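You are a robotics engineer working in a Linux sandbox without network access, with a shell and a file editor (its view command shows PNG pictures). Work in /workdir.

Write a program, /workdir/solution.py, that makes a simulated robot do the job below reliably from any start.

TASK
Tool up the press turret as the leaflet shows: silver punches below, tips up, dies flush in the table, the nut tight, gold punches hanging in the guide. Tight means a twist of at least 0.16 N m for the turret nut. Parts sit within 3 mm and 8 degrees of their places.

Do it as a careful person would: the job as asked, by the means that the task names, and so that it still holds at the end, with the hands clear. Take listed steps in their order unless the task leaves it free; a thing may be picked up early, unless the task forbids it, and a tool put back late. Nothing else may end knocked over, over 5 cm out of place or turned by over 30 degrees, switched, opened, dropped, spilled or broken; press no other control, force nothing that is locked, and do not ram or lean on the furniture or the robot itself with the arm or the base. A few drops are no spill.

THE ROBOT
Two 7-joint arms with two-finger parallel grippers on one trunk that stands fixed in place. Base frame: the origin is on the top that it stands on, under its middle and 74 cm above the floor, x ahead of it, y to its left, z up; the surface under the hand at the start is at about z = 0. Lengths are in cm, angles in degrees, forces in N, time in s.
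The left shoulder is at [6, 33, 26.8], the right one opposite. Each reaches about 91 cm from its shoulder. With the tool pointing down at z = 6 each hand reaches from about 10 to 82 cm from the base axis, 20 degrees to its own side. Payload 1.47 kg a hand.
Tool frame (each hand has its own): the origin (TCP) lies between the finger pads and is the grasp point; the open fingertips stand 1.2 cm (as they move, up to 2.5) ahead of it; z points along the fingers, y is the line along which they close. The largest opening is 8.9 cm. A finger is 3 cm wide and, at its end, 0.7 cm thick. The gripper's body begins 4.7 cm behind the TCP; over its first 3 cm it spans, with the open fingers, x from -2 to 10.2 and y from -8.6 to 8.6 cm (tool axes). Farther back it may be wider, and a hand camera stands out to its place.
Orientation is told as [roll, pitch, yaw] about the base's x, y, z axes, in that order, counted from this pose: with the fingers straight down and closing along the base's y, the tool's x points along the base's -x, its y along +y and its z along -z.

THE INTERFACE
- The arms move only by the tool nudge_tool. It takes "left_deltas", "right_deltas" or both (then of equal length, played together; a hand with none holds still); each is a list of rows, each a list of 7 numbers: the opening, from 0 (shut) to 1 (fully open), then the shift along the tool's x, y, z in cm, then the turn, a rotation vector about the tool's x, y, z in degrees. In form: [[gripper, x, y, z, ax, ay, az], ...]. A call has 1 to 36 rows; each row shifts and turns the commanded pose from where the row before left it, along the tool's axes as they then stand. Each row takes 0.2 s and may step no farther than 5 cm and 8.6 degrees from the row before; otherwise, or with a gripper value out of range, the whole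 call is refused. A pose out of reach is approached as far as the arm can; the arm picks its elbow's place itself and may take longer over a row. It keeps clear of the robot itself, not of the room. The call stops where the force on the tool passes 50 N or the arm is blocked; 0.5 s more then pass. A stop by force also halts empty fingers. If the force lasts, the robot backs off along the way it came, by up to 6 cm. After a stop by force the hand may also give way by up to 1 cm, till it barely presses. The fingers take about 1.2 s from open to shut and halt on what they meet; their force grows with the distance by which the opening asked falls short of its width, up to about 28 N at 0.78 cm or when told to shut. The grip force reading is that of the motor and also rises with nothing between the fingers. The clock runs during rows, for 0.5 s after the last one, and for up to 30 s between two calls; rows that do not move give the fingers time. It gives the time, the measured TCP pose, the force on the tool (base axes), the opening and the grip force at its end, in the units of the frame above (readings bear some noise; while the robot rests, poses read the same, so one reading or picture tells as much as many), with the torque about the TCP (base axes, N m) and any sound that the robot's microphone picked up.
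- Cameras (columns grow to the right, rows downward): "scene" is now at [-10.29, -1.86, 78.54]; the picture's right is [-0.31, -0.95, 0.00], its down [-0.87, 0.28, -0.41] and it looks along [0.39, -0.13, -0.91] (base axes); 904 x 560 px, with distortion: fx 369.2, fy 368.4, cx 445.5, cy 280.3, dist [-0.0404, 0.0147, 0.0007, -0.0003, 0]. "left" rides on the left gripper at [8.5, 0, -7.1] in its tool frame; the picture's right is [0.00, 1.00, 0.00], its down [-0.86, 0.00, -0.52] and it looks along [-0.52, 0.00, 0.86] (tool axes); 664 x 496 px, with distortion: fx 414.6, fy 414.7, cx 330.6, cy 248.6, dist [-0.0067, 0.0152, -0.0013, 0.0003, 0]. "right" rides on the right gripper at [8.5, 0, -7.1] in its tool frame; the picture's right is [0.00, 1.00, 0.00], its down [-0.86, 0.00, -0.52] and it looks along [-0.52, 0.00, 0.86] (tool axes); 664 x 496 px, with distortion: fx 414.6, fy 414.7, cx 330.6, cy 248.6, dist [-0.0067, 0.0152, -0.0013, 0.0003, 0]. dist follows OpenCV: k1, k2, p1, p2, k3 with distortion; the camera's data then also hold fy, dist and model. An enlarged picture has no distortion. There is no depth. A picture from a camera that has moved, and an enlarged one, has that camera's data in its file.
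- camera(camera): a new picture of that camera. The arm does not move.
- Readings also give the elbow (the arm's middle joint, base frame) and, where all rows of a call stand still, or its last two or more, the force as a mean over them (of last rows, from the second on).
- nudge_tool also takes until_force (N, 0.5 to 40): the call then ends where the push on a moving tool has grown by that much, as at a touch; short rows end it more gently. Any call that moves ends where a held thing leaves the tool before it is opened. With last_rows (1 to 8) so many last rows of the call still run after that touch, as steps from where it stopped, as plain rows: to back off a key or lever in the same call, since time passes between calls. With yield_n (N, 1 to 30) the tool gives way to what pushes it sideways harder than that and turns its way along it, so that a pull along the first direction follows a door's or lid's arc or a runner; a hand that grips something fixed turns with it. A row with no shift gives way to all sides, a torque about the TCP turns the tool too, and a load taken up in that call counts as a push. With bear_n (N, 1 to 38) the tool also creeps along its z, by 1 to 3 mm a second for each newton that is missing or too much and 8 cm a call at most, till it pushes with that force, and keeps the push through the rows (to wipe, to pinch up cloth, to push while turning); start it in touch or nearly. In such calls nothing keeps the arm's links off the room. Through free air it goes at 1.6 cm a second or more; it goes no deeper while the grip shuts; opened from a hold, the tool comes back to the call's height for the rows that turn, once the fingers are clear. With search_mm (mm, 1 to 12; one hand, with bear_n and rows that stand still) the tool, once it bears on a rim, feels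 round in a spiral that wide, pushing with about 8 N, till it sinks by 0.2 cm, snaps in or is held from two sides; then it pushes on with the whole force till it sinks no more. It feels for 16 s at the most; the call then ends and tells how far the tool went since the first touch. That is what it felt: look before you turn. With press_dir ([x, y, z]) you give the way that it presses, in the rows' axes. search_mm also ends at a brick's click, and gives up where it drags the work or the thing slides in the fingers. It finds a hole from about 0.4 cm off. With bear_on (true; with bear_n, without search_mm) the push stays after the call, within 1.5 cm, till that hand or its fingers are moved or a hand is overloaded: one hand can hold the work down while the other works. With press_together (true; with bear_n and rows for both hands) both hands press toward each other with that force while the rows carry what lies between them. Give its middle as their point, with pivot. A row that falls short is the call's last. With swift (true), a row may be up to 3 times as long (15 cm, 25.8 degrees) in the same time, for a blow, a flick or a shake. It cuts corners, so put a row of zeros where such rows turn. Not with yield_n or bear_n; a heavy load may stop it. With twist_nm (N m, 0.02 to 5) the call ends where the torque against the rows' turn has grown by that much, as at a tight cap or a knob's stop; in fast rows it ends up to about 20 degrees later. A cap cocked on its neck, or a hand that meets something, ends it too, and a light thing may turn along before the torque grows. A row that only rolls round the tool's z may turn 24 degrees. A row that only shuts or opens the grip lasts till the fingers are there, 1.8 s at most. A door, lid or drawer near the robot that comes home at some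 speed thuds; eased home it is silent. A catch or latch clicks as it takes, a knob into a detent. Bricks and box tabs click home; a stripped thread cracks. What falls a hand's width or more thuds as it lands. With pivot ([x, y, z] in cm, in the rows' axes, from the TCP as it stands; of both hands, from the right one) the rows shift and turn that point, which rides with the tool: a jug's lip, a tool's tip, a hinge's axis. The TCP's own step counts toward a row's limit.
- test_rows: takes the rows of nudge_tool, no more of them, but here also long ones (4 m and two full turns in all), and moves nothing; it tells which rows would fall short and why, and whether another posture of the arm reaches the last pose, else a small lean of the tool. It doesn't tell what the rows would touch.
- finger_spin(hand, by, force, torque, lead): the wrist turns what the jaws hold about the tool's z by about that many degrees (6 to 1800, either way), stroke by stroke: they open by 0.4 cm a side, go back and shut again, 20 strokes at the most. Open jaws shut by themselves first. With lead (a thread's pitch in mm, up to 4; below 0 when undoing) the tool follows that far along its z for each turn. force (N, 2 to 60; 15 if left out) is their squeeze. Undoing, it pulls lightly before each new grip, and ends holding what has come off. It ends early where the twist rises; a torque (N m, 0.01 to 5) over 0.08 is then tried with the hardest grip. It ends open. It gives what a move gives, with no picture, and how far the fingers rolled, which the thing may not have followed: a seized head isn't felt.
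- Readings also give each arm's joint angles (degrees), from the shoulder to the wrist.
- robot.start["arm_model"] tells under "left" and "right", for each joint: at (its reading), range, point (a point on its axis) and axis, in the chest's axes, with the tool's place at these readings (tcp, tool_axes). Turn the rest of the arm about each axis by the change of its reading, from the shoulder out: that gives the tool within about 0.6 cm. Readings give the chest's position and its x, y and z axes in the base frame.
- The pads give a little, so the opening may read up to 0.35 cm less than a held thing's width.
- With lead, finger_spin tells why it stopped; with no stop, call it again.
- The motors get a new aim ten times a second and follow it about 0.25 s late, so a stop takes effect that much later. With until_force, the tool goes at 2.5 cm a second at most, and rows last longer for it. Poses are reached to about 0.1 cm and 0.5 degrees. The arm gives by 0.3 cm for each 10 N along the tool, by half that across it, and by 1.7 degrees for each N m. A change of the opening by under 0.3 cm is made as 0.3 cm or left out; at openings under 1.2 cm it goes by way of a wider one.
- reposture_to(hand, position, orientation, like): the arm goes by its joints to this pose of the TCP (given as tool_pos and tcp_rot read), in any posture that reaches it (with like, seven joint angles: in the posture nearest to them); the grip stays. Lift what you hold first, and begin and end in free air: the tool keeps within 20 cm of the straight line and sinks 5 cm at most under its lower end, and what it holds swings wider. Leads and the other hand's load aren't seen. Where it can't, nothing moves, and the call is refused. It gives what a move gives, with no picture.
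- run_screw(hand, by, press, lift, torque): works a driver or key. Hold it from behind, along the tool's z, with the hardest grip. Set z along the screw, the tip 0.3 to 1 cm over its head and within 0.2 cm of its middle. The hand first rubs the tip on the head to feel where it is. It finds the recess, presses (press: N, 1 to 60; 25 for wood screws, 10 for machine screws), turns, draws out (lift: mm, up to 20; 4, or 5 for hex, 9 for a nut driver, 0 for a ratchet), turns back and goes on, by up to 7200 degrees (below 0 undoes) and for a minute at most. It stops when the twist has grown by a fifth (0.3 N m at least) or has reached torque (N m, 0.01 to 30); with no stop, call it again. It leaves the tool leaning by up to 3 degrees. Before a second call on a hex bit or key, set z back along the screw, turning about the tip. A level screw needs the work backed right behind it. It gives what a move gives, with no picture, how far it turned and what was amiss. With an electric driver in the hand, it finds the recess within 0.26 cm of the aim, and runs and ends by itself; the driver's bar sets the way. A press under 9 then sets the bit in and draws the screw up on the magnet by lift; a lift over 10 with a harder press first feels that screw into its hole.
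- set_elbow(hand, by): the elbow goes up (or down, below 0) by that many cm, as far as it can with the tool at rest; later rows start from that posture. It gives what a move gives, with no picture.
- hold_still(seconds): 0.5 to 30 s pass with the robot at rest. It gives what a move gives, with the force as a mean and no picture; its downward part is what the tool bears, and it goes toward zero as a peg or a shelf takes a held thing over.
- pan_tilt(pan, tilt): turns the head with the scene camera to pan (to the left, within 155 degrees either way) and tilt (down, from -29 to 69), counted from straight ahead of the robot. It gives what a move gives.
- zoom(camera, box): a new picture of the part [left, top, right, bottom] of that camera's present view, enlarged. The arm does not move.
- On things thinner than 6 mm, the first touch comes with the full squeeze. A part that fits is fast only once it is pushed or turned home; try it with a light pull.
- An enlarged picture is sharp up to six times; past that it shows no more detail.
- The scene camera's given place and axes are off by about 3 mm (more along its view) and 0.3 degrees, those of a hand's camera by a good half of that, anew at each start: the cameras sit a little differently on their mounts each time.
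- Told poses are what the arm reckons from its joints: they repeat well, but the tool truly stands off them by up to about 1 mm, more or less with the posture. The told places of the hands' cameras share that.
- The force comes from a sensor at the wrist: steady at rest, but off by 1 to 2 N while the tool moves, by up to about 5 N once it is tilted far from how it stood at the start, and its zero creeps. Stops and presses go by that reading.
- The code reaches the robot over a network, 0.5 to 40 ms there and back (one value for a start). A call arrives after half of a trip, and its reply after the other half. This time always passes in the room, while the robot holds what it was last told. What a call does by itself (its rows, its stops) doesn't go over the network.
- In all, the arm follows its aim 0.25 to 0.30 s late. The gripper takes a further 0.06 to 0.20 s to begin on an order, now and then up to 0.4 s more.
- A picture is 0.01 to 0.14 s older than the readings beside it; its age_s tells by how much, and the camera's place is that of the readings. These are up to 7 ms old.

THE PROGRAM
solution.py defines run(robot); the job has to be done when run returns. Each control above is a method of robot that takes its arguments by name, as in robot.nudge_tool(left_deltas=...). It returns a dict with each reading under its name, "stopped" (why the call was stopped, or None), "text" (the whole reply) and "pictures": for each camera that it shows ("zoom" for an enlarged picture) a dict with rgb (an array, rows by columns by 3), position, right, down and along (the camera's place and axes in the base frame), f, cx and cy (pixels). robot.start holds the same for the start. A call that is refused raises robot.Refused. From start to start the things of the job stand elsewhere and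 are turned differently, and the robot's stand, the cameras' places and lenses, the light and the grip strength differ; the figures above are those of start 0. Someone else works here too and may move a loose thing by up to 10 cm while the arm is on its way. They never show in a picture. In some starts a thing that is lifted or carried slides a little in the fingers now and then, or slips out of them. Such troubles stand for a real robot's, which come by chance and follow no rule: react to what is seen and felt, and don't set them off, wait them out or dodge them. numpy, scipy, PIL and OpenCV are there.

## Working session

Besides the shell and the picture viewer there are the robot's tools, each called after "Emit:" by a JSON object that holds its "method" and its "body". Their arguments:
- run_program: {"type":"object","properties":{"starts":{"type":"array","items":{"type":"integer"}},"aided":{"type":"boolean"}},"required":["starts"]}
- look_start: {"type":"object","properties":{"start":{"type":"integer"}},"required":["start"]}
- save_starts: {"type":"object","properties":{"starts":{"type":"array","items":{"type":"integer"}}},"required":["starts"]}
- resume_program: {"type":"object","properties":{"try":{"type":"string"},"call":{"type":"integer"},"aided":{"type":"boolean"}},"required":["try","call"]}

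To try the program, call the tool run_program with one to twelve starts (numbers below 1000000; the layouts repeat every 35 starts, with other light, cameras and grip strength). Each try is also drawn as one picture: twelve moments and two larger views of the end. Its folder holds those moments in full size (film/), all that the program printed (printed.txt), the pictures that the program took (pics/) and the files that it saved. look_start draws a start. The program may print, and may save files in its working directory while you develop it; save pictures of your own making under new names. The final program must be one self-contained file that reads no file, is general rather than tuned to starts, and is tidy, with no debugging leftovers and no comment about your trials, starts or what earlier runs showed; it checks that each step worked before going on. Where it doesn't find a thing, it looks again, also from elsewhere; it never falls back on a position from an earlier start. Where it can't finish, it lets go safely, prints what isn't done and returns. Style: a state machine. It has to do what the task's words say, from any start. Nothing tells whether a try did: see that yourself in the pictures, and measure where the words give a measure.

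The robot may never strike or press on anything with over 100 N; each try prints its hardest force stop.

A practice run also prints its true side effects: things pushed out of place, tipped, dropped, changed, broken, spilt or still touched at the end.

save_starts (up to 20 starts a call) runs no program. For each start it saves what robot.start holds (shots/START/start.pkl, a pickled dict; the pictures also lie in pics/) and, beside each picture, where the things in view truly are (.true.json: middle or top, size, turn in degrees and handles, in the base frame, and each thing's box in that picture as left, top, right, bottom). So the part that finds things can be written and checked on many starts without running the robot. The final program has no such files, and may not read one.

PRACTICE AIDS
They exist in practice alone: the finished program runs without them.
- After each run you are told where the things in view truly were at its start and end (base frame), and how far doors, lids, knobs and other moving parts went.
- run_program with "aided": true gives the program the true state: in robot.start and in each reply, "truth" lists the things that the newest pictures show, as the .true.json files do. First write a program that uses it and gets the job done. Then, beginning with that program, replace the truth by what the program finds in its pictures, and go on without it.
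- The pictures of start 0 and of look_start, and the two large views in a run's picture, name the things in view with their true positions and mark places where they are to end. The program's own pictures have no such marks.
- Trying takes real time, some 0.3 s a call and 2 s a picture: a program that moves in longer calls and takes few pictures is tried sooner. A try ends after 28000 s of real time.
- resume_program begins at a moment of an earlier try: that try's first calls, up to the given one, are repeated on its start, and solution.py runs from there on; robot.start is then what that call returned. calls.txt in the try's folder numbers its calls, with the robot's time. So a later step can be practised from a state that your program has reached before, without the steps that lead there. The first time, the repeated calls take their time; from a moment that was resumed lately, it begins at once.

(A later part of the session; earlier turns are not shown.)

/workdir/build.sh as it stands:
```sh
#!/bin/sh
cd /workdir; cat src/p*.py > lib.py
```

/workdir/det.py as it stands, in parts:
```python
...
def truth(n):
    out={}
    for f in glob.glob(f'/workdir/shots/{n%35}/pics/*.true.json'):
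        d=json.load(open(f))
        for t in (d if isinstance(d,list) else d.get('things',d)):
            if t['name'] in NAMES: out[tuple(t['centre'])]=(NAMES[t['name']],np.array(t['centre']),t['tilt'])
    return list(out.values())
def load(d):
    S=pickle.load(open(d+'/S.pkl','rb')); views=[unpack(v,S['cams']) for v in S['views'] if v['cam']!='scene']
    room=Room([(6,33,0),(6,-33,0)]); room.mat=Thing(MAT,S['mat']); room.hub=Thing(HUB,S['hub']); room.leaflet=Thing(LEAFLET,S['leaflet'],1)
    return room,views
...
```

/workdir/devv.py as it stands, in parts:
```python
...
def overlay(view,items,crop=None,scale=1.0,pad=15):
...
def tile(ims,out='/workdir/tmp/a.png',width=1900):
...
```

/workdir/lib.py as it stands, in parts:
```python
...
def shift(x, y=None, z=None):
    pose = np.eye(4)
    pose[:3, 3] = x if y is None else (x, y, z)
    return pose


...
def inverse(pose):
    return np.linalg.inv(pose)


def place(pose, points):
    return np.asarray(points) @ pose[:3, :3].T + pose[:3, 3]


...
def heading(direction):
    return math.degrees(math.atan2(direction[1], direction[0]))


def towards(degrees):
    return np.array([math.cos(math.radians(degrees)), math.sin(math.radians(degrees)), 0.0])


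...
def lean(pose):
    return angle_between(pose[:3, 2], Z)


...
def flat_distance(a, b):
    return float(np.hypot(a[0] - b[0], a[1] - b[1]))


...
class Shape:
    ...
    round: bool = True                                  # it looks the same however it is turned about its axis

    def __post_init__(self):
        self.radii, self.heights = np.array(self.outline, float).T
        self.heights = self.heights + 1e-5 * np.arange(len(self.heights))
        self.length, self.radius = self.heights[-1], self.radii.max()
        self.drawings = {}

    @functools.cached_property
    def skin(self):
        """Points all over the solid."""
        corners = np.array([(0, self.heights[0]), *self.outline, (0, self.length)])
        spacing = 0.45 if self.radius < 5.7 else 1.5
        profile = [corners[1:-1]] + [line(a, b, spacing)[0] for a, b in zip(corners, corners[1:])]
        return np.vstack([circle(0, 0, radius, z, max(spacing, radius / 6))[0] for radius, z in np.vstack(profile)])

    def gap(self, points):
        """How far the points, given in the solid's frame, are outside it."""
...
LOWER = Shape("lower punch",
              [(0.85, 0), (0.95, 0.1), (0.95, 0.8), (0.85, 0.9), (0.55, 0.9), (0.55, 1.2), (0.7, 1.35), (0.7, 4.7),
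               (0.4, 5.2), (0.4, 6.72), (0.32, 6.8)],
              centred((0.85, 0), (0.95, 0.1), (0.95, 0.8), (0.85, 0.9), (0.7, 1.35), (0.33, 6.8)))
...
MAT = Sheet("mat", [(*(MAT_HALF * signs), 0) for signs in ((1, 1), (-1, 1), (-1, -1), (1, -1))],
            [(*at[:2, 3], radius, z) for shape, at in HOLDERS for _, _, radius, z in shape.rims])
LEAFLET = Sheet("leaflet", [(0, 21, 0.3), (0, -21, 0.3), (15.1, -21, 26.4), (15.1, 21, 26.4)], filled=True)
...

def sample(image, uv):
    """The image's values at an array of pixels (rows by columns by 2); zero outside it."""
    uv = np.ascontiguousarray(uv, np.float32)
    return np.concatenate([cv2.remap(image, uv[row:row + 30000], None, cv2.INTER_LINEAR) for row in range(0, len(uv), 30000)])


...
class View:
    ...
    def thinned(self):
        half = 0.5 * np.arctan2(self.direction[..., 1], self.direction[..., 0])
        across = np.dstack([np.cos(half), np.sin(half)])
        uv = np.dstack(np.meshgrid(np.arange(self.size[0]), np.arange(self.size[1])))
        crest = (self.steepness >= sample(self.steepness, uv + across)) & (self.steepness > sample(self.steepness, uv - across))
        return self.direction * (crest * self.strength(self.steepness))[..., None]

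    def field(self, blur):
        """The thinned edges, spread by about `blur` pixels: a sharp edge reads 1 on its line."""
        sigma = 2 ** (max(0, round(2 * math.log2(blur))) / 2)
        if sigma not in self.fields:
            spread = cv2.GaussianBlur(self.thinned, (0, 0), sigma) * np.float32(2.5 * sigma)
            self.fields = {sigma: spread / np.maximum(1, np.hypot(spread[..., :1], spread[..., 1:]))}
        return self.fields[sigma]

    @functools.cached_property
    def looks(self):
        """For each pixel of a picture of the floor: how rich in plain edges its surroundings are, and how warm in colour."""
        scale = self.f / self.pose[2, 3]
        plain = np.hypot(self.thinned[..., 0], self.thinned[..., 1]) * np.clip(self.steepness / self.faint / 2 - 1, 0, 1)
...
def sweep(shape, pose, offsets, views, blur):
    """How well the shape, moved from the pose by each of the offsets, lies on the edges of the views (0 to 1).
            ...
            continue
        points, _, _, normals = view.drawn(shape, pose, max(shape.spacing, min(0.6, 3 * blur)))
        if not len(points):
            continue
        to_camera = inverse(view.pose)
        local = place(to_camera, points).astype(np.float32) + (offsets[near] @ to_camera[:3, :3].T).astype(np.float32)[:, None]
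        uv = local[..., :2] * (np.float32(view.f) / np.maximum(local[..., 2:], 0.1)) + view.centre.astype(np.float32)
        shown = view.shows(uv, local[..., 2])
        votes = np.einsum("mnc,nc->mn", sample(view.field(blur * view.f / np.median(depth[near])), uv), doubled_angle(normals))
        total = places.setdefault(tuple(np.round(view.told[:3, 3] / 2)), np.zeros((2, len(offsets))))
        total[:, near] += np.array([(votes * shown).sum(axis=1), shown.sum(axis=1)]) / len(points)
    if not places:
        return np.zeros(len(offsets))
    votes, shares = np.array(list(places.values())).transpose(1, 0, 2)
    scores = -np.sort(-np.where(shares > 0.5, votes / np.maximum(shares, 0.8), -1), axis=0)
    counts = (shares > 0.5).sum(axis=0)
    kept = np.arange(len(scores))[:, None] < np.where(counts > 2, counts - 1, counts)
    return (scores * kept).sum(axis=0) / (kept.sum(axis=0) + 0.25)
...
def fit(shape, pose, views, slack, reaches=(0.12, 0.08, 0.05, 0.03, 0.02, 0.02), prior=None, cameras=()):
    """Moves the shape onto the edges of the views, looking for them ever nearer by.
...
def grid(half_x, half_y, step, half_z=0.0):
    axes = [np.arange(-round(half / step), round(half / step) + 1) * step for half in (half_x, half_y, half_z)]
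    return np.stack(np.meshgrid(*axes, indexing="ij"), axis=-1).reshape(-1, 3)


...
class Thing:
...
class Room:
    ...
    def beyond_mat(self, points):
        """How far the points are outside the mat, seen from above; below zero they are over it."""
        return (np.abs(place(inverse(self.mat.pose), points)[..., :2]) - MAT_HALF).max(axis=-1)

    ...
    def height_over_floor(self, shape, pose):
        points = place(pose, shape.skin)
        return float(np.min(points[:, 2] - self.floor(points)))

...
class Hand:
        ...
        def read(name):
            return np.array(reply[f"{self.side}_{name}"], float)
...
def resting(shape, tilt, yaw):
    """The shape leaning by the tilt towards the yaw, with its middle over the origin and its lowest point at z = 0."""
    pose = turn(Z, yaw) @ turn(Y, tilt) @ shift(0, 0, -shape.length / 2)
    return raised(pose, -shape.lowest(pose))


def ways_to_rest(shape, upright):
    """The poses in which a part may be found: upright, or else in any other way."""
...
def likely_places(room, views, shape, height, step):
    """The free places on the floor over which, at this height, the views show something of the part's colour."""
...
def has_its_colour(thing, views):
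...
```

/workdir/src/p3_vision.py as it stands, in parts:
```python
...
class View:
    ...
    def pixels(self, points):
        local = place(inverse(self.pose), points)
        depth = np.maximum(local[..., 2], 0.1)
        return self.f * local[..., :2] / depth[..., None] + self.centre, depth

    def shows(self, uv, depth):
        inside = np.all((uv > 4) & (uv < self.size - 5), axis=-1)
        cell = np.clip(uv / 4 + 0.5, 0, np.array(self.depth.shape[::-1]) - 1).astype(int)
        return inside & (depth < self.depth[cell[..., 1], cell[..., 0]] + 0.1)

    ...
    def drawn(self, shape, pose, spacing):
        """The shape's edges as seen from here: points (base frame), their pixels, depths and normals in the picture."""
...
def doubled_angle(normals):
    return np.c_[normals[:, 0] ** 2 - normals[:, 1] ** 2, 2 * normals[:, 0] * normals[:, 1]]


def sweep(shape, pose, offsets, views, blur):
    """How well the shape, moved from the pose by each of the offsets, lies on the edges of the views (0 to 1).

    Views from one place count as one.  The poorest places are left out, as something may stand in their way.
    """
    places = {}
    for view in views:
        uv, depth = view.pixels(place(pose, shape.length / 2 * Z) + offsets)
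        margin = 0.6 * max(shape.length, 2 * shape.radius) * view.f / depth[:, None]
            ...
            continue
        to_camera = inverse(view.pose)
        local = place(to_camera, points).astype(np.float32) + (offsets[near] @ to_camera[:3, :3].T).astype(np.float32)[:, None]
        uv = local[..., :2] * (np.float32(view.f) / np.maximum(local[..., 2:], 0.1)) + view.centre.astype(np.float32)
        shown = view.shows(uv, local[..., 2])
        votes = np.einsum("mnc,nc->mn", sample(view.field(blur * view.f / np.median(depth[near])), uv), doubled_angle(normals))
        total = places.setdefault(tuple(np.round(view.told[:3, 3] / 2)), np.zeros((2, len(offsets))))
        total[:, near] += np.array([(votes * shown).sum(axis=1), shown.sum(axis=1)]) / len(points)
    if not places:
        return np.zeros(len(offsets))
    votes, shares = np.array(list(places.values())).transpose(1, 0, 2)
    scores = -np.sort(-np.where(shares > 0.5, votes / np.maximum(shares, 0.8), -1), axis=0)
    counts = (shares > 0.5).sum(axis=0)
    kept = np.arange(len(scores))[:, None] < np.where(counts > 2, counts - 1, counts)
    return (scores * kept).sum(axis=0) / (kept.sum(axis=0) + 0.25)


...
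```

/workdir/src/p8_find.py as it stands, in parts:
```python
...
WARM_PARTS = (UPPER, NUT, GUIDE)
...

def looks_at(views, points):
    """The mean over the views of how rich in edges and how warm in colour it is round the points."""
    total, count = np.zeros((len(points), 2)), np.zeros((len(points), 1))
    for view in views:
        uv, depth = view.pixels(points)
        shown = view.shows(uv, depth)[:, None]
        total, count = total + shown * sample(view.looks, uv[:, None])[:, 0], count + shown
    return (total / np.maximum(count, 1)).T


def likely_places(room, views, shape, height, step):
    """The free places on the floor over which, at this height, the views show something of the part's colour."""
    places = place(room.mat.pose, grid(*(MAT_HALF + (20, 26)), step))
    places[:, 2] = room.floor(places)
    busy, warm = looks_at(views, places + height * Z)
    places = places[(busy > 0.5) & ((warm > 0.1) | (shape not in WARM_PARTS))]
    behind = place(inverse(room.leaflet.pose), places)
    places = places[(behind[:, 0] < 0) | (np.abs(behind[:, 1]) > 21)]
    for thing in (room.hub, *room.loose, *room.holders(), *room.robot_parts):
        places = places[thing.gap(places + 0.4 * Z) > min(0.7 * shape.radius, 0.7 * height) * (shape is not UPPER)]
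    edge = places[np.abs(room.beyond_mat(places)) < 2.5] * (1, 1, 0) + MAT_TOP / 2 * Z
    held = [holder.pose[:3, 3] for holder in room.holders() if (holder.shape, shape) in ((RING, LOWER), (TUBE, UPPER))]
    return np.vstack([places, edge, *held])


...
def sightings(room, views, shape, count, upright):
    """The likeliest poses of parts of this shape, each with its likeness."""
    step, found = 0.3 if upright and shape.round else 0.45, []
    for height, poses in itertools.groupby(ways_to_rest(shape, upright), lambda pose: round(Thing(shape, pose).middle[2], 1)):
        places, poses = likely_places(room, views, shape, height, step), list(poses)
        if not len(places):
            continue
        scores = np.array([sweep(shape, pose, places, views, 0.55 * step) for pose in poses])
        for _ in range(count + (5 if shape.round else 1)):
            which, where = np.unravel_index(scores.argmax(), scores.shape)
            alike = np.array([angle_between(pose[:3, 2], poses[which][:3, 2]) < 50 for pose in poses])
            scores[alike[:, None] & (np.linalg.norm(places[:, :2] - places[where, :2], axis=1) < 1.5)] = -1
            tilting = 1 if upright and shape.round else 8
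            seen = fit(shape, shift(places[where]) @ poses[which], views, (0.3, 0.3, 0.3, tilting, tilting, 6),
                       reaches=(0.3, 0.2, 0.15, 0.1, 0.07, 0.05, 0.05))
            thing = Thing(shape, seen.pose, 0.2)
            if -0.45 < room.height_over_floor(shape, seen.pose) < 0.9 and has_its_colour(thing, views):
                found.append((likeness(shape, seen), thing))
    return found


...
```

```bash
cd /workdir && mkdir -p bak && cp -r src bak/src_01 && python3 - <<'E'
import re
s=open('src/p3_vision.py').read()
old=s[s.index('    def field(self, blur):'):s.index('    @functools.cached_property\n    def looks')]
new='''    def field(self, blur):
        """For each of 12 directions, one below the other: how far an edge within `blur` pixels outdoes the others there."""
        reach = max(1, round(blur))
        if reach not in self.fields:
            disc = cv2.getStructuringElement(cv2.MORPH_ELLIPSE, (2 * reach + 1,) * 2)
            strength = np.hypot(self.thinned[..., 0], self.thinned[..., 1])
            near = np.array([cv2.dilate(np.clip((self.thinned @ towards(30 * k)[:2].astype(np.float32) - 0.5 * strength) / 0.4,
                                                0, strength), disc) for k in range(12)])
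            self.fields = {reach: cv2.GaussianBlur(np.vstack(near - CHANCE * near.mean(axis=0)), (0, 0), 0.4 * reach)}
        return self.fields[reach]

'''
s=s.replace(old,new)
old=s[s.index('        votes = np.einsum("mnc,nc->mn"'):s.index('        total = places.setdefault')]
new='''        uv[..., 1] += view.size[1] * (np.round(np.arctan2(normals[:, 1], normals[:, 0]) * 12 / np.pi) % 12).astype(np.float32)
        votes = sample(view.field(blur * view.f / view.pose[2, 3]), uv)
'''
s=s.replace(old,new)
s=s.replace('def sample(','CHANCE = 0.7\n\n\ndef sample(',1)
open('src/p3_vision.py','w').write(s)
E
./build.sh; cat > t13.py <<'E'
from det import *
import lib
for d in sys.argv[1:]:
    room,views=load(d); T=truth(int(d.split('start')[1]))
    m=fit(MAT,room.mat.pose,views,(1,1,.01,.01,.01,1),reaches=(.8,.5,.3,.2,.1,.05)); room.mat.pose=m.pose
    for shape in (LOWER,):
      for ch,step,blur in ((.7,.3,.15),(1,.3,.15),(.7,.2,.1),(1,.2,.1)):
        lib.CHANCE=ch
        for v in views: v.fields={}
        pose=resting(shape,0,0); t=time.time()
        places=likely_places(room,views,shape,3.4,step)
        sc=sweep(shape,pose,places,views,blur); print(d,shape.name,ch,step,blur,len(places),'%.1fs'%(time.time()-t),end=' ')
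        s=sc.copy(); out=[]
        for k in range(30):
            w=s.argmax(); p=places[w]; tr=[x for x in T if x[0] is shape and flat_distance(x[1],p)<.6]
            if tr or k<10: out.append(('T%d:'%k if tr else '')+'%.2f'%s[w])
            s[np.linalg.norm(places[:,:2]-p[:2],axis=1)<1.5]=-1
        print(' '.join(out),sum(x[0] is shape and x[2]==0 for x in T))
E
python3 t13.py runs/015_start0 runs/015_start4 runs/015_start13
```

```text
runs/015_start0 lower punch 0.7 0.3 0.15 19538 2.0s 0.49 0.42 0.35 T3:0.35 0.35 0.35 0.32 T7:0.29 0.29 0.28 T17:0.25 T18:0.25 T28:0.23 5
runs/015_start0 lower punch 1 0.3 0.15 19538 1.2s 0.41 0.34 0.28 0.27 0.26 T5:0.26 0.26 0.22 0.21 0.20 T18:0.19 T23:0.17 5
runs/015_start0 lower punch 0.7 0.2 0.1 44027 2.7s 0.41 0.36 T2:0.33 0.32 0.31 0.30 T6:0.29 0.26 0.26 0.25 T18:0.22 T25:0.20 5
runs/015_start0 lower punch 1 0.2 0.1 44027 2.7s 0.36 0.30 T2:0.26 0.26 0.25 0.25 0.22 T7:0.22 0.21 0.20 T23:0.16 5
runs/015_start4 lower punch 0.7 0.3 0.15 20613 1.8s 0.46 0.43 0.37 0.36 T4:0.35 T5:0.35 T6:0.35 0.34 0.32 0.28 T10:0.28 4
runs/015_start4 lower punch 1 0.3 0.15 20613 1.2s 0.39 0.37 0.30 0.29 0.27 T5:0.26 0.26 T7:0.26 T8:0.25 0.23 T18:0.19 4
runs/015_start4 lower punch 0.7 0.2 0.1 46442 2.6s 0.41 0.39 T2:0.36 T3:0.34 T4:0.34 0.32 0.31 0.31 0.27 0.26 T16:0.23 4
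runs/015_start4 lower punch 1 0.2 0.1 46442 2.7s 0.35 0.34 T2:0.29 0.27 T4:0.27 T5:0.26 0.26 0.26 0.22 0.22 T19:0.17 4
runs/015_start13 lower punch 0.7 0.3 0.15 20692 1.8s T0:0.47 T1:0.44 0.43 0.38 0.35 0.35 0.34 0.33 T8:0.32 0.31 4
runs/015_start13 lower punch 1 0.3 0.15 20692 1.2s T0:0.37 0.36 T2:0.35 0.31 0.28 0.27 0.27 0.25 0.24 0.24 T14:0.21 4
runs/015_start13 lower punch 0.7 0.2 0.1 46534 2.4s T0:0.46 T1:0.41 0.37 0.34 T4:0.32 0.31 0.30 0.29 0.29 0.28 T16:0.24 4
runs/015_start13 lower punch 1 0.2 0.1 46534 2.4s T0:0.38 T1:0.34 0.32 0.28 T4:0.25 0.25 0.25 0.24 0.24 0.23 T26:0.17 4
```

```bash
cd /workdir && cp src/p3_vision.py bak/p3_line2d.py && cp bak/src_01/p3_vision.py src/p3_vision.py && python3 - <<'E'
s=open('src/p3_vision.py').read()
old=s[s.index('def sweep('):s.index('    if not places:')]
new='''def sweep(shape, pose, offsets, views, blur, patch=1e3):
    """How well the shape, moved from the pose by each of the offsets, lies on the edges of the views (0 to 1).

    It is drawn anew for each square patch of offsets.  Views from one place count as one, and the poorest place is left
    out, as something may stand in its way.
    """
    places, patches = {}, np.round(offsets[:, :2] / patch) @ (1000, 1)
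    for view in views:
        uv, depth = view.pixels(place(pose, shape.length / 2 * Z) + offsets)
        margin = 0.6 * max(shape.length, 2 * shape.radius) * view.f / depth[:, None]
        in_view = np.flatnonzero(np.all((uv > -margin) & (uv < view.size + margin), axis=1) & (depth > 3))
        to_camera = inverse(view.pose)
        for number in np.unique(patches[in_view]):
            near = in_view[patches[in_view] == number]
            middle = offsets[near].mean(axis=0)
            points, _, _, normals = view.drawn(shape, shift(middle) @ pose, max(shape.spacing, min(0.6, 3 * blur)))
            if not len(points):
                continue
            local = (place(to_camera, points) + ((offsets[near] - middle) @ to_camera[:3, :3].T)[:, None]).astype(np.float32)
            uv = local[..., :2] * (np.float32(view.f) / np.maximum(local[..., 2:], 0.1)) + view.centre.astype(np.float32)
            shown = view.shows(uv, local[..., 2])
            spread = view.field(blur * view.f / np.median(depth[in_view]))
            votes = np.einsum("mnc,nc->mn", sample(spread, uv), doubled_angle(normals))
            total = places.setdefault(tuple(np.round(view.told[:3, 3] / 2)), np.zeros((2, len(offsets))))
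            total[:, near] += np.array([(votes * shown).sum(axis=1), shown.sum(axis=1)]) / len(points)
'''
s=s.replace(old,new)
open('src/p3_vision.py','w').write(s)
E
./build.sh; sed -i 's/for ch,step,blur in .*/for ch,step,blur in ((4,.3,.165),(8,.3,.165),(4,.3,.12),(4,.2,.1)):/; s/sweep(shape,pose,places,views,blur)/sweep(shape,pose,places,views,blur,ch)/' t13.py; python3 t13.py runs/015_start0 runs/015_start4 runs/015_start13
```

```text
runs/015_start0 lower punch 4 0.3 0.165 19538 1.8s T0:0.74 T1:0.66 0.65 T3:0.63 T4:0.62 T5:0.56 0.54 0.54 0.48 0.48 5
runs/015_start0 lower punch 8 0.3 0.165 19538 0.9s T0:0.74 T1:0.66 T2:0.65 0.64 T4:0.61 T5:0.56 0.53 0.50 0.48 0.47 5
runs/015_start0 lower punch 4 0.3 0.12 19538 1.3s T0:0.72 T1:0.63 0.63 T3:0.58 T4:0.56 0.56 0.55 T7:0.54 0.46 0.46 5
runs/015_start0 lower punch 4 0.2 0.1 44027 2.4s T0:0.63 T1:0.58 T2:0.58 T3:0.56 0.54 T5:0.54 0.49 0.47 0.40 0.40 5
runs/015_start4 lower punch 4 0.3 0.165 20613 1.7s T0:0.67 T1:0.67 T2:0.67 T3:0.66 0.58 0.56 0.55 0.50 T8:0.48 0.47 4
runs/015_start4 lower punch 8 0.3 0.165 20613 0.9s T0:0.68 T1:0.66 T2:0.66 T3:0.66 0.56 0.55 0.53 0.49 0.48 0.47 T12:0.46 4
runs/015_start4 lower punch 4 0.3 0.12 20613 1.2s T0:0.65 T1:0.63 T2:0.62 T3:0.61 0.58 0.57 0.56 0.47 0.47 0.44 T18:0.38 4
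runs/015_start4 lower punch 4 0.2 0.1 46442 2.3s T0:0.63 T1:0.62 T2:0.59 T3:0.56 0.50 0.48 0.48 0.41 T8:0.40 0.39 4
runs/015_start13 lower punch 4 0.3 0.165 20692 1.7s T0:0.72 T1:0.67 0.66 T3:0.66 T4:0.59 0.58 0.54 0.51 0.46 0.46 4
runs/015_start13 lower punch 8 0.3 0.165 20692 0.9s T0:0.72 0.66 T2:0.66 T3:0.65 T4:0.64 0.57 0.56 0.54 0.49 0.47 4
runs/015_start13 lower punch 4 0.3 0.12 20692 1.4s T0:0.68 T1:0.67 T2:0.66 0.65 0.58 T5:0.56 0.51 0.49 0.46 0.44 4
runs/015_start13 lower punch 4 0.2 0.1 46534 2.6s 0.63 T1:0.63 T2:0.61 T3:0.59 T4:0.57 0.49 0.43 0.43 0.39 0.37 4
```

```bash
cd /workdir && python3 - <<'E'
s=open('src/p8_find.py').read()
s=s.replace("""    places = places[(busy > 0.5) & ((warm > 0.1) | (shape not in WARM_PARTS))]
    behind = place(inverse(room.leaflet.pose), places)
    places = places[(behind[:, 0] < 0) | (np.abs(behind[:, 1]) > 21)]
""","""    least_warmth = 0.1 if shape in WARM_PARTS else np.where(room.beyond_mat(places) < 2, -1, -0.15)
    places = places[(busy > 0.5) & (warm > least_warmth)]
    behind = place(inverse(room.leaflet.pose), places)
    places = places[(behind[:, 0] < 0) | (np.abs(behind[:, 1]) > 22 + 0.5 * behind[:, 0])]
""")
s=s.replace("sweep(shape, pose, places, views, 0.55 * step) for","sweep(shape, pose, places, views, 0.55 * step, 8 if upright else 16) for")
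s=s.replace("""            seen = fit(shape, shift(places[where]) @ poses[which], views,""","""            seen = fit(shape, shift(places[where]) @ poses[which], showing(views, places[where] + height * Z, 4),""")
s=s.replace("def looks_at(","""def showing(views, point, margin):
    \"\"\"Those of the views that hold the point or come within the margin of it.\"\"\"
    def near(view):
        uv, depth = view.pixels(point)
        return np.all(np.abs(uv - view.size / 2) < view.size / 2 + margin * view.f / depth)
    return [view for view in views if near(view)]


def looks_at(""")
open('src/p8_find.py','w').write(s)
s=open('det.py').read()
s=s.replace("room.mat.pose=m.pose\n","room.mat.pose=m.pose\n    room.leaflet.pose=fit(LEAFLET,room.leaflet.pose,views,(.7,.7,.01,.01,.01,1),reaches=(.6,.4,.2,.1)).pose\n")
open('det.py','w').write(s)
E
./build.sh; (python3 det.py runs/015_start0 runs/015_start4 runs/015_start13 runs/015_start17 > tmp/d1.txt &  python3 det.py runs/015_start22 runs/015_start28 runs/014_start5 runs/014_start25 > tmp/d2.txt; wait); cat tmp/d1.txt tmp/d2.txt
```

```text
runs/015_start0 False 36.3s truth unmatched [('nut', array([ 45.1, -12.8,   1.5]), 90)]
   ACC 0.58 upper punch  [ 22.06 -34.17   4.35] lean 1 to -110 h 0.15 
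   ACC 0.58 die          [43.8  14.72  1.44] lean 26 to -2 h 0.14 TRUE err 0.24 tilt 25
   ACC 0.49 upper punch  [ 27.1  -30.2    4.22] lean 0 to -151 h 0.01 TRUE err 0.20 tilt 0
   rej 0.45 die          [24.88  7.07  1.77] lean 96 to -0 h -0.31 
   rej 0.44 die          [24.87  9.47  1.8 ] lean 96 to 0 h -0.27 
   rej 0.44 die          [24.94  5.41  2.03] lean 81 to 178 h -0.08 
   ACC 0.44 lower punch  [40.78  1.15  4.4 ] lean 0 to 169 h 0.20 TRUE err 0.30 tilt 0
   ACC 0.42 lower punch  [25.56  2.73  4.35] lean 0 to -18 h 0.15 TRUE err 0.29 tilt 0
   ACC 0.34 nut          [ 22.98 -50.82   1.57] lean 92 to 2 h -0.03 
runs/015_start4 True 28.5s truth unmatched [('lower punch', array([47.5, 17.5,  0.8]), 94)]
   ACC 0.59 upper punch  [ 24.09 -36.1    4.28] lean 0 to -144 h 0.08 
   ACC 0.49 lower punch  [32.21 -2.72  4.36] lean 0 to -101 h 0.16 TRUE err 0.16 tilt 0
   ACC 0.47 lower punch  [23.41 10.    4.36] lean 0 to 114 h 0.16 TRUE err 0.16 tilt 0
   ACC 0.46 upper punch  [ 28.23 -46.78   4.11] lean 2 to 76 h -0.10 
   ACC 0.44 lower punch  [22.29 18.7   4.25] lean 0 to 143 h 0.04 TRUE err 0.05 tilt 0
   ACC 0.33 lower punch  [47.4  17.23  3.68] lean 1 to 5 h 0.26 
   rej 0.32 lower punch  [18.38 -8.42  1.94] lean 87 to -87 h 0.04 
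   rej 0.31 lower punch  [ 25.02 -32.91   1.57] lean 92 to 88 h -0.08 
   rej 0.26 lower punch  [18.28 -8.44  1.6 ] lean 95 to 88 h -0.02 
runs/015_start13 True 31.5s truth unmatched [('die', array([45.4, 35.6,  1.2]), 90), ('die', array([45.4, 43.5,  1.2]), 90), ('upper punch', array([ 24.9, -20.3,   0.8]), 86)]
   ACC 0.75 lower punch  [18.38 61.51  3.27] lean 0 to 30 h -0.13 
   ACC 0.56 die          [20.64 38.02  1.86] lean 0 to 76 h 0.15 
   ACC 0.50 die          [25.08 35.08  1.63] lean 96 to -0 h -0.45 
   ACC 0.48 die          [25.1  39.35  1.77] lean 96 to -0 h -0.30 
   ACC 0.48 upper punch  [25.31 -3.41  4.41] lean 1 to 106 h 0.21 TRUE err 0.24 tilt 0
   ACC 0.47 upper punch  [28.82 -8.47  4.47] lean 1 to -110 h 0.26 TRUE err 0.27 tilt 0
   rej 0.45 die          [25.09 32.41  1.91] lean 95 to -1 h -0.16 
   rej 0.43 die          [25.13  1.16  2.28] lean 95 to -1 h 0.22 
   ACC 0.43 lower punch  [35.6  33.5   4.39] lean 0 to -171 h 0.18 TRUE err 0.21 tilt 0
   rej 0.41 die          [25.15  1.16  2.22] lean 85 to 179 h 0.15 
   ACC 0.36 upper punch  [ 24.49 -21.8    0.42] lean 87 to -103 h -0.41 
runs/015_start17 True 32.5s truth unmatched []
   ACC 0.64 punch guide  [ 36.69 -47.87   2.64] lean 8 to -90 h 0.11 TRUE err 0.16 tilt 8
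   ACC 0.56 upper punch  [ 25.37 -43.96   4.37] lean 1 to 86 h 0.17 
   ACC 0.53 upper punch  [ 24.84 -37.79   4.41] lean 1 to 169 h 0.20 
   ACC 0.48 die          [23.35  6.    1.75] lean 1 to 5 h 0.04 TRUE err 0.13 tilt 0
   ACC 0.47 lower punch  [21.39 18.53  4.12] lean 0 to 120 h -0.08 TRUE err 0.15 tilt 0
   ACC 0.46 upper punch  [ 20.77 -21.32   4.37] lean 2 to 65 h 0.16 TRUE err 0.28 tilt 0
   ACC 0.41 lower punch  [ 24.96 -23.42   4.21] lean 2 to -83 h -0.02 TRUE err 0.22 tilt 0
   rej 0.29 lower punch  [18.28 -8.84  1.54] lean 86 to 86 h -0.41 
   rej 0.27 lower punch  [ 18.18 -20.37   1.6 ] lean 93 to 91 h -0.01 
   rej 0.26 lower punch  [18.25 -8.58  1.85] lean 88 to -88 h -0.04 
runs/015_start22 True 31.2s truth unmatched [('die', array([45.1, 20.8,  1.2]), 90)]
   ACC 0.59 upper punch  [ 23.3  -44.35   4.16] lean 0 to 155 h -0.04 
   ACC 0.57 nut          [39.59 -9.56  1.79] lean 1 to 156 h 0.07 
   ACC 0.49 die          [ 24.9  -31.25   1.74] lean 96 to -0 h -0.34 
   ACC 0.48 upper punch  [ 23.97 -27.8    4.26] lean 2 to 96 h 0.05 TRUE err 0.14 tilt 0
   ACC 0.47 upper punch  [ 24.09 -34.05   4.24] lean 1 to 137 h 0.03 TRUE err 0.13 tilt 0
   ACC 0.45 lower punch  [26.16  1.74  4.39] lean 1 to -32 h 0.18 TRUE err 0.27 tilt 0
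   rej 0.45 die          [24.94  5.32  1.64] lean 96 to -1 h -0.44 
   rej 0.44 die          [24.96  9.58  1.82] lean 96 to 1 h -0.26 
   rej 0.41 die          [25.05 12.36  2.47] lean 96 to -2 h 0.39 
runs/015_start28 True 27.4s truth unmatched [('die', array([45.1, 19.2,  1.2]), 90), ('lower punch', array([46.3, 32.5,  1.5]), 79)]
   ACC 0.53 die          [21.83 42.12  1.85] lean 1 to 66 h 0.14 
   ACC 0.50 lower punch  [24.31 38.41  4.36] lean 1 to 25 h 0.15 
   ACC 0.47 die          [25.09 34.99  1.64] lean 95 to 0 h -0.42 
   ACC 0.46 lower punch  [22.73 51.84  3.73] lean 1 to -61 h 0.32 
   rej 0.43 die          [25.17 42.09  2.44] lean 94 to -0 h 0.38 
   rej 0.41 die          [25.23 42.09  2.41] lean 82 to -179 h 0.31 
   ACC 0.33 lower punch  [25.01 -3.97  1.48] lean 100 to 92 h -0.28 
   rej 0.28 lower punch  [29.   47.18  4.48] lean 176 to -55 h 0.27 
runs/014_start5 True 31.7s truth unmatched [('die', array([ 45.2, -10.5,   1.2]), 90)]
   ACC 0.62 upper punch  [ 21.01 -44.96   4.3 ] lean 2 to 155 h 0.10 
   ACC 0.59 die          [43.9  -0.96  1.45] lean 27 to -2 h 0.14 TRUE err 0.15 tilt 26
   ACC 0.57 nut          [42.87  5.45  1.78] lean 1 to -136 h 0.07 
   ACC 0.56 die          [43.88 19.97  1.31] lean 27 to 5 h 0.01 TRUE err 0.07 tilt 26
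   ACC 0.49 upper punch  [ 25.96 -35.47   4.4 ] lean 1 to 91 h 0.20 TRUE err 0.22 tilt 0
   ACC 0.48 lower punch  [23.5  20.23  4.26] lean 0 to -46 h 0.05 TRUE err 0.12 tilt 0
   ACC 0.47 die          [25.01  9.48  1.75] lean 95 to 0 h -0.32 
   ACC 0.42 lower punch  [ 19.8  -26.03   4.45] lean 0 to -53 h 0.24 TRUE err 0.25 tilt 0
   rej 0.40 die          [25.03 12.28  2.38] lean 94 to 2 h 0.33 
   rej 0.38 lower punch  [ 59.36 -42.15   1.01] lean 85 to 169 h -0.22 
   rej 0.33 lower punch  [18.27 -8.46  1.65] lean 96 to 89 h 0.01 
runs/014_start25 True 34.1s truth unmatched []
   ACC 0.50 lower punch  [21.34 50.27  4.16] lean 0 to -7 h -0.05 
   ACC 0.49 die          [42.74 40.27  1.69] lean 1 to 12 h -0.01 TRUE err 0.18 tilt 0
   ACC 0.47 die          [24.81 38.39  1.74] lean 0 to -3 h 0.03 
   ACC 0.47 lower punch  [20.58 38.45  4.27] lean 0 to -155 h 0.07 
   ACC 0.46 lower punch  [31.84 32.84  4.23] lean 1 to -39 h 0.02 TRUE err 0.16 tilt 0
   ACC 0.44 upper punch  [25.15 -5.43  4.37] lean 1 to -163 h 0.17 TRUE err 0.19 tilt 0
   rej 0.44 die          [25.04 42.34  2.32] lean 95 to 1 h 0.25 
   rej 0.43 die          [25.1  42.34  2.31] lean 83 to -179 h 0.21 
   ACC 0.42 lower punch  [26.22 33.08  4.33] lean 1 to 14 h 0.12 TRUE err 0.17 tilt 0
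   rej 0.33 lower punch  [18.29 26.    1.59] lean 93 to -89 h -0.03 
```

```bash
cd /workdir && cat > t15.py <<'E'
from det import *
ims=[]
for d,shape,c in (('runs/015_start0',NUT,(45.1,-12.8,1.5)),('runs/015_start4',LOWER,(47.5,17.5,.8)),('runs/015_start13',DIE,(45.4,35.6,1.2)),('runs/015_start13',UPPER,(24.9,-20.3,.8)),('runs/015_start22',DIE,(45.1,20.8,1.2)),('runs/015_start28',LOWER,(46.3,32.5,1.5))):
    room,views=load(d); c=np.array(c)
    room.mat.pose=fit(MAT,room.mat.pose,views,(1,1,.01,.01,.01,1),reaches=(.8,.5,.3,.2,.1,.05)).pose
    room.leaflet.pose=fit(LEAFLET,room.leaflet.pose,views,(.7,.7,.01,.01,.01,1),reaches=(.6,.4,.2,.1)).pose
    vs=showing(views,c,0); poses=[p for p in ways_to_rest(shape,False) if 80<lean(p)<100]
    off=grid(1.5,1.5,.3)+(*c[:2],0)
    sc=np.array([sweep(shape,p,off,vs,.25) for p in poses]); w,k=np.unravel_index(sc.argmax(),sc.shape)
    f=fit(shape,shift(off[k])@poses[w],vs,(.3,.3,.3,8,8,6),reaches=(0.3, 0.2, 0.15, 0.1, 0.07, 0.05, 0.05)); t=Thing(shape,f.pose)
    pl=likely_places(room,views,shape,c[2],.45)
    print(d,shape.name,'sweep %.2f fit %.2f core %.2f'%(sc.max(),f.score,f.core),t.middle,lean(f.pose),heading(f.pose[:3,2]),'h',room.height_over_floor(shape,f.pose),has_its_colour(t,views),'nearest place',np.linalg.norm(pl[:,:2]-c[:2],axis=1).min(),place(inverse(room.leaflet.pose),c))
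    ims+=[overlay(v,[(shape,f.pose)],True,2,40) for v in vs]
tile(ims)
E
python3 t15.py
```

```text
runs/015_start0 nut sweep 0.43 fit 0.38 core 0.22 [ 45.42 -12.81   1.53] 90.3994931021886 173.02962588652937 h -0.04731665435752519 True nearest place 0.22227619166276272 [-3.6   4.15  1.5 ]
runs/015_start4 lower punch sweep 0.39 fit 0.27 core 0.30 [47.54 17.75  1.08] 91.64578208997023 169.1879103635001 h 0.20376971898590213 True nearest place 0.11072921519651467 [-0.37 35.78  0.79]
runs/015_start13 die sweep 0.61 fit 0.60 core 0.41 [45.39 35.47  1.29] 88.9663702979552 176.96777082282574 h 0.07345627622285433 True nearest place 0.22477913386913975 [-3.91 21.72  1.19]
runs/015_start13 upper punch sweep 0.39 fit 0.33 core 0.36 [ 24.26 -20.44   0.37] 96.61036567467764 82.0036091195258 h -1.171384754512876 True nearest place 0.20155776721300214 [-23.33 -34.56   0.79]
runs/015_start22 die sweep 0.55 fit 0.41 core 0.55 [45.61 20.76  1.16] 91.24380424144633 106.04471045063194 h -0.05582622631752243 True nearest place 0.09971600549089404 [-4.48 38.92  1.19]
runs/015_start28 lower punch sweep 0.46 fit 0.26 core 0.22 [46.28 32.99  0.74] 99.0674855813971 -171.6441621646086 h -0.9126482469433232 True nearest place 0.10525357110529272 [-3.4  15.02  1.49]
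```

View /workdir/tmp/a.png

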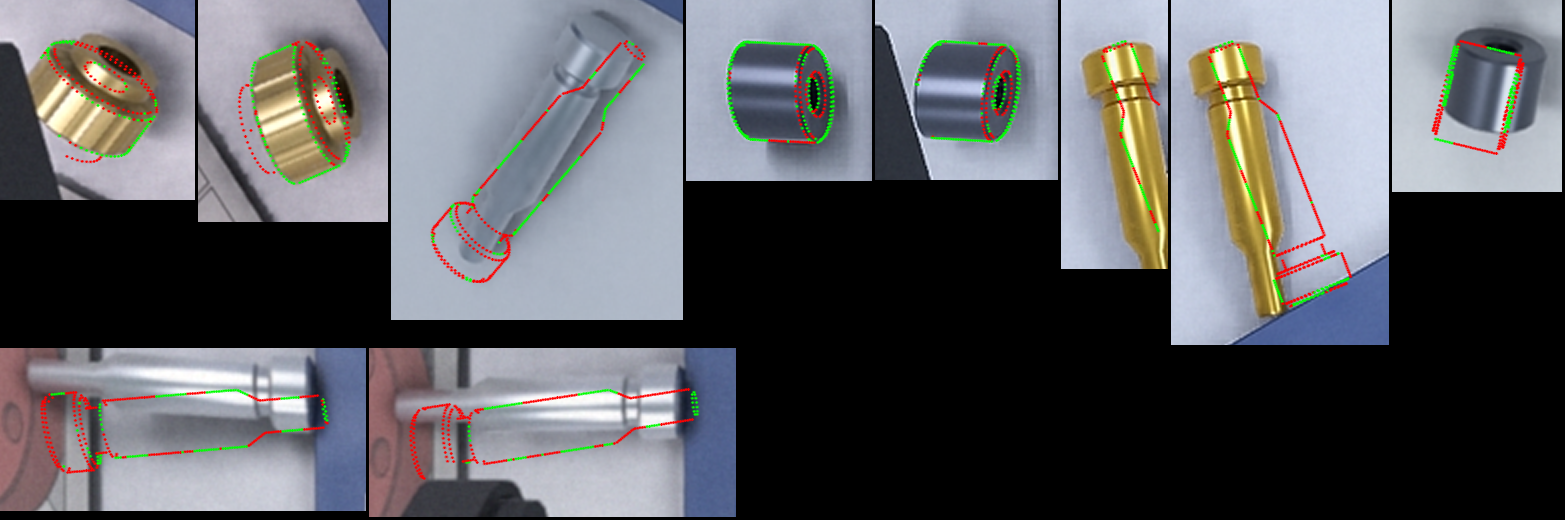

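```bash
cd /workdir && cat > t16.py <<'E'
from det import *
ims=[]
for d,shape,c,yaw,tilt in (('runs/015_start0',NUT,(45.1,-12.8,1.5),-8,90),('runs/015_start4',LOWER,(47.5,17.5,.8),-10,94),('runs/015_start13',UPPER,(24.9,-20.3,.8),-100,86),('runs/015_start22',DIE,(45.1,20.8,1.2),0,90),('runs/015_start28',LOWER,(46.3,32.5,1.5),0,79)):
    room,views=load(d); c=np.array(c)
    vs=showing(views,c,0); poses=[resting(shape,tilt,yaw+k) for k in range(-20,21,5)]
    off=grid(1.5,1.5,.15)+(*c[:2],0)
    for blur in (.25,.12):
        sc=np.array([sweep(shape,p,off,vs,blur) for p in poses]); w,k=np.unravel_index(sc.argmax(),sc.shape); print(blur,sc.max(),end=' ')
    f=fit(shape,shift(off[k])@poses[w],vs,(.3,.3,.3,8,8,6),reaches=(0.15, 0.1, 0.07, 0.05, 0.05)); t=Thing(shape,f.pose)
    print(d,shape.name,'sweep %.2f fit %.2f core %.2f'%(sc.max(),f.score,f.core),t.middle,lean(f.pose),heading(f.pose[:3,2]))
    ims+=[overlay(v,[(shape,f.pose)],True,2,40) for v in vs]
    for v in vs[:1]:
        uv=v.pixels(t.middle)[0].astype(int); e=np.hypot(*v.thinned.transpose(2,0,1))[max(0,uv[1]-80):uv[1]+80,max(0,uv[0]-80):uv[0]+80]
        ims.append(cv2.resize(np.dstack([(e*255).astype(np.uint8)]*3),None,fx=2,fy=2))
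tile(ims)
E
python3 t16.py
```

```text
0.25 0.47804159537043767 0.12 0.4945796252633872 runs/015_start0 nut sweep 0.49 fit 0.61 core 0.88 [ 44.94 -12.74   1.48] 90.63381744070449 -7.472995489866861
0.25 0.39765565663459695 0.12 0.3852634031177239 runs/015_start4 lower punch sweep 0.39 fit 0.40 core 0.42 [47.62 17.45  0.79] 94.8243647030436 -1.282716003855173
0.25 0.3320010912949428 0.12 0.3701026093423756 runs/015_start13 upper punch sweep 0.37 fit 0.58 core 0.65 [ 24.86 -20.56   0.03] 91.2651817579219 -109.30386069409353
0.25 0.46250998653809566 0.12 0.4921144311625518 runs/015_start22 die sweep 0.49 fit 0.63 core 0.40 [45.11 20.94  0.86] 91.46504940049206 19.06711485913976
0.25 0.4237310324663511 0.12 0.3938501605118818 runs/015_start28 lower punch sweep 0.39 fit 0.40 core 0.18 [46.47 32.36  1.69] 75.67093433242697 0.4964352532629217
```

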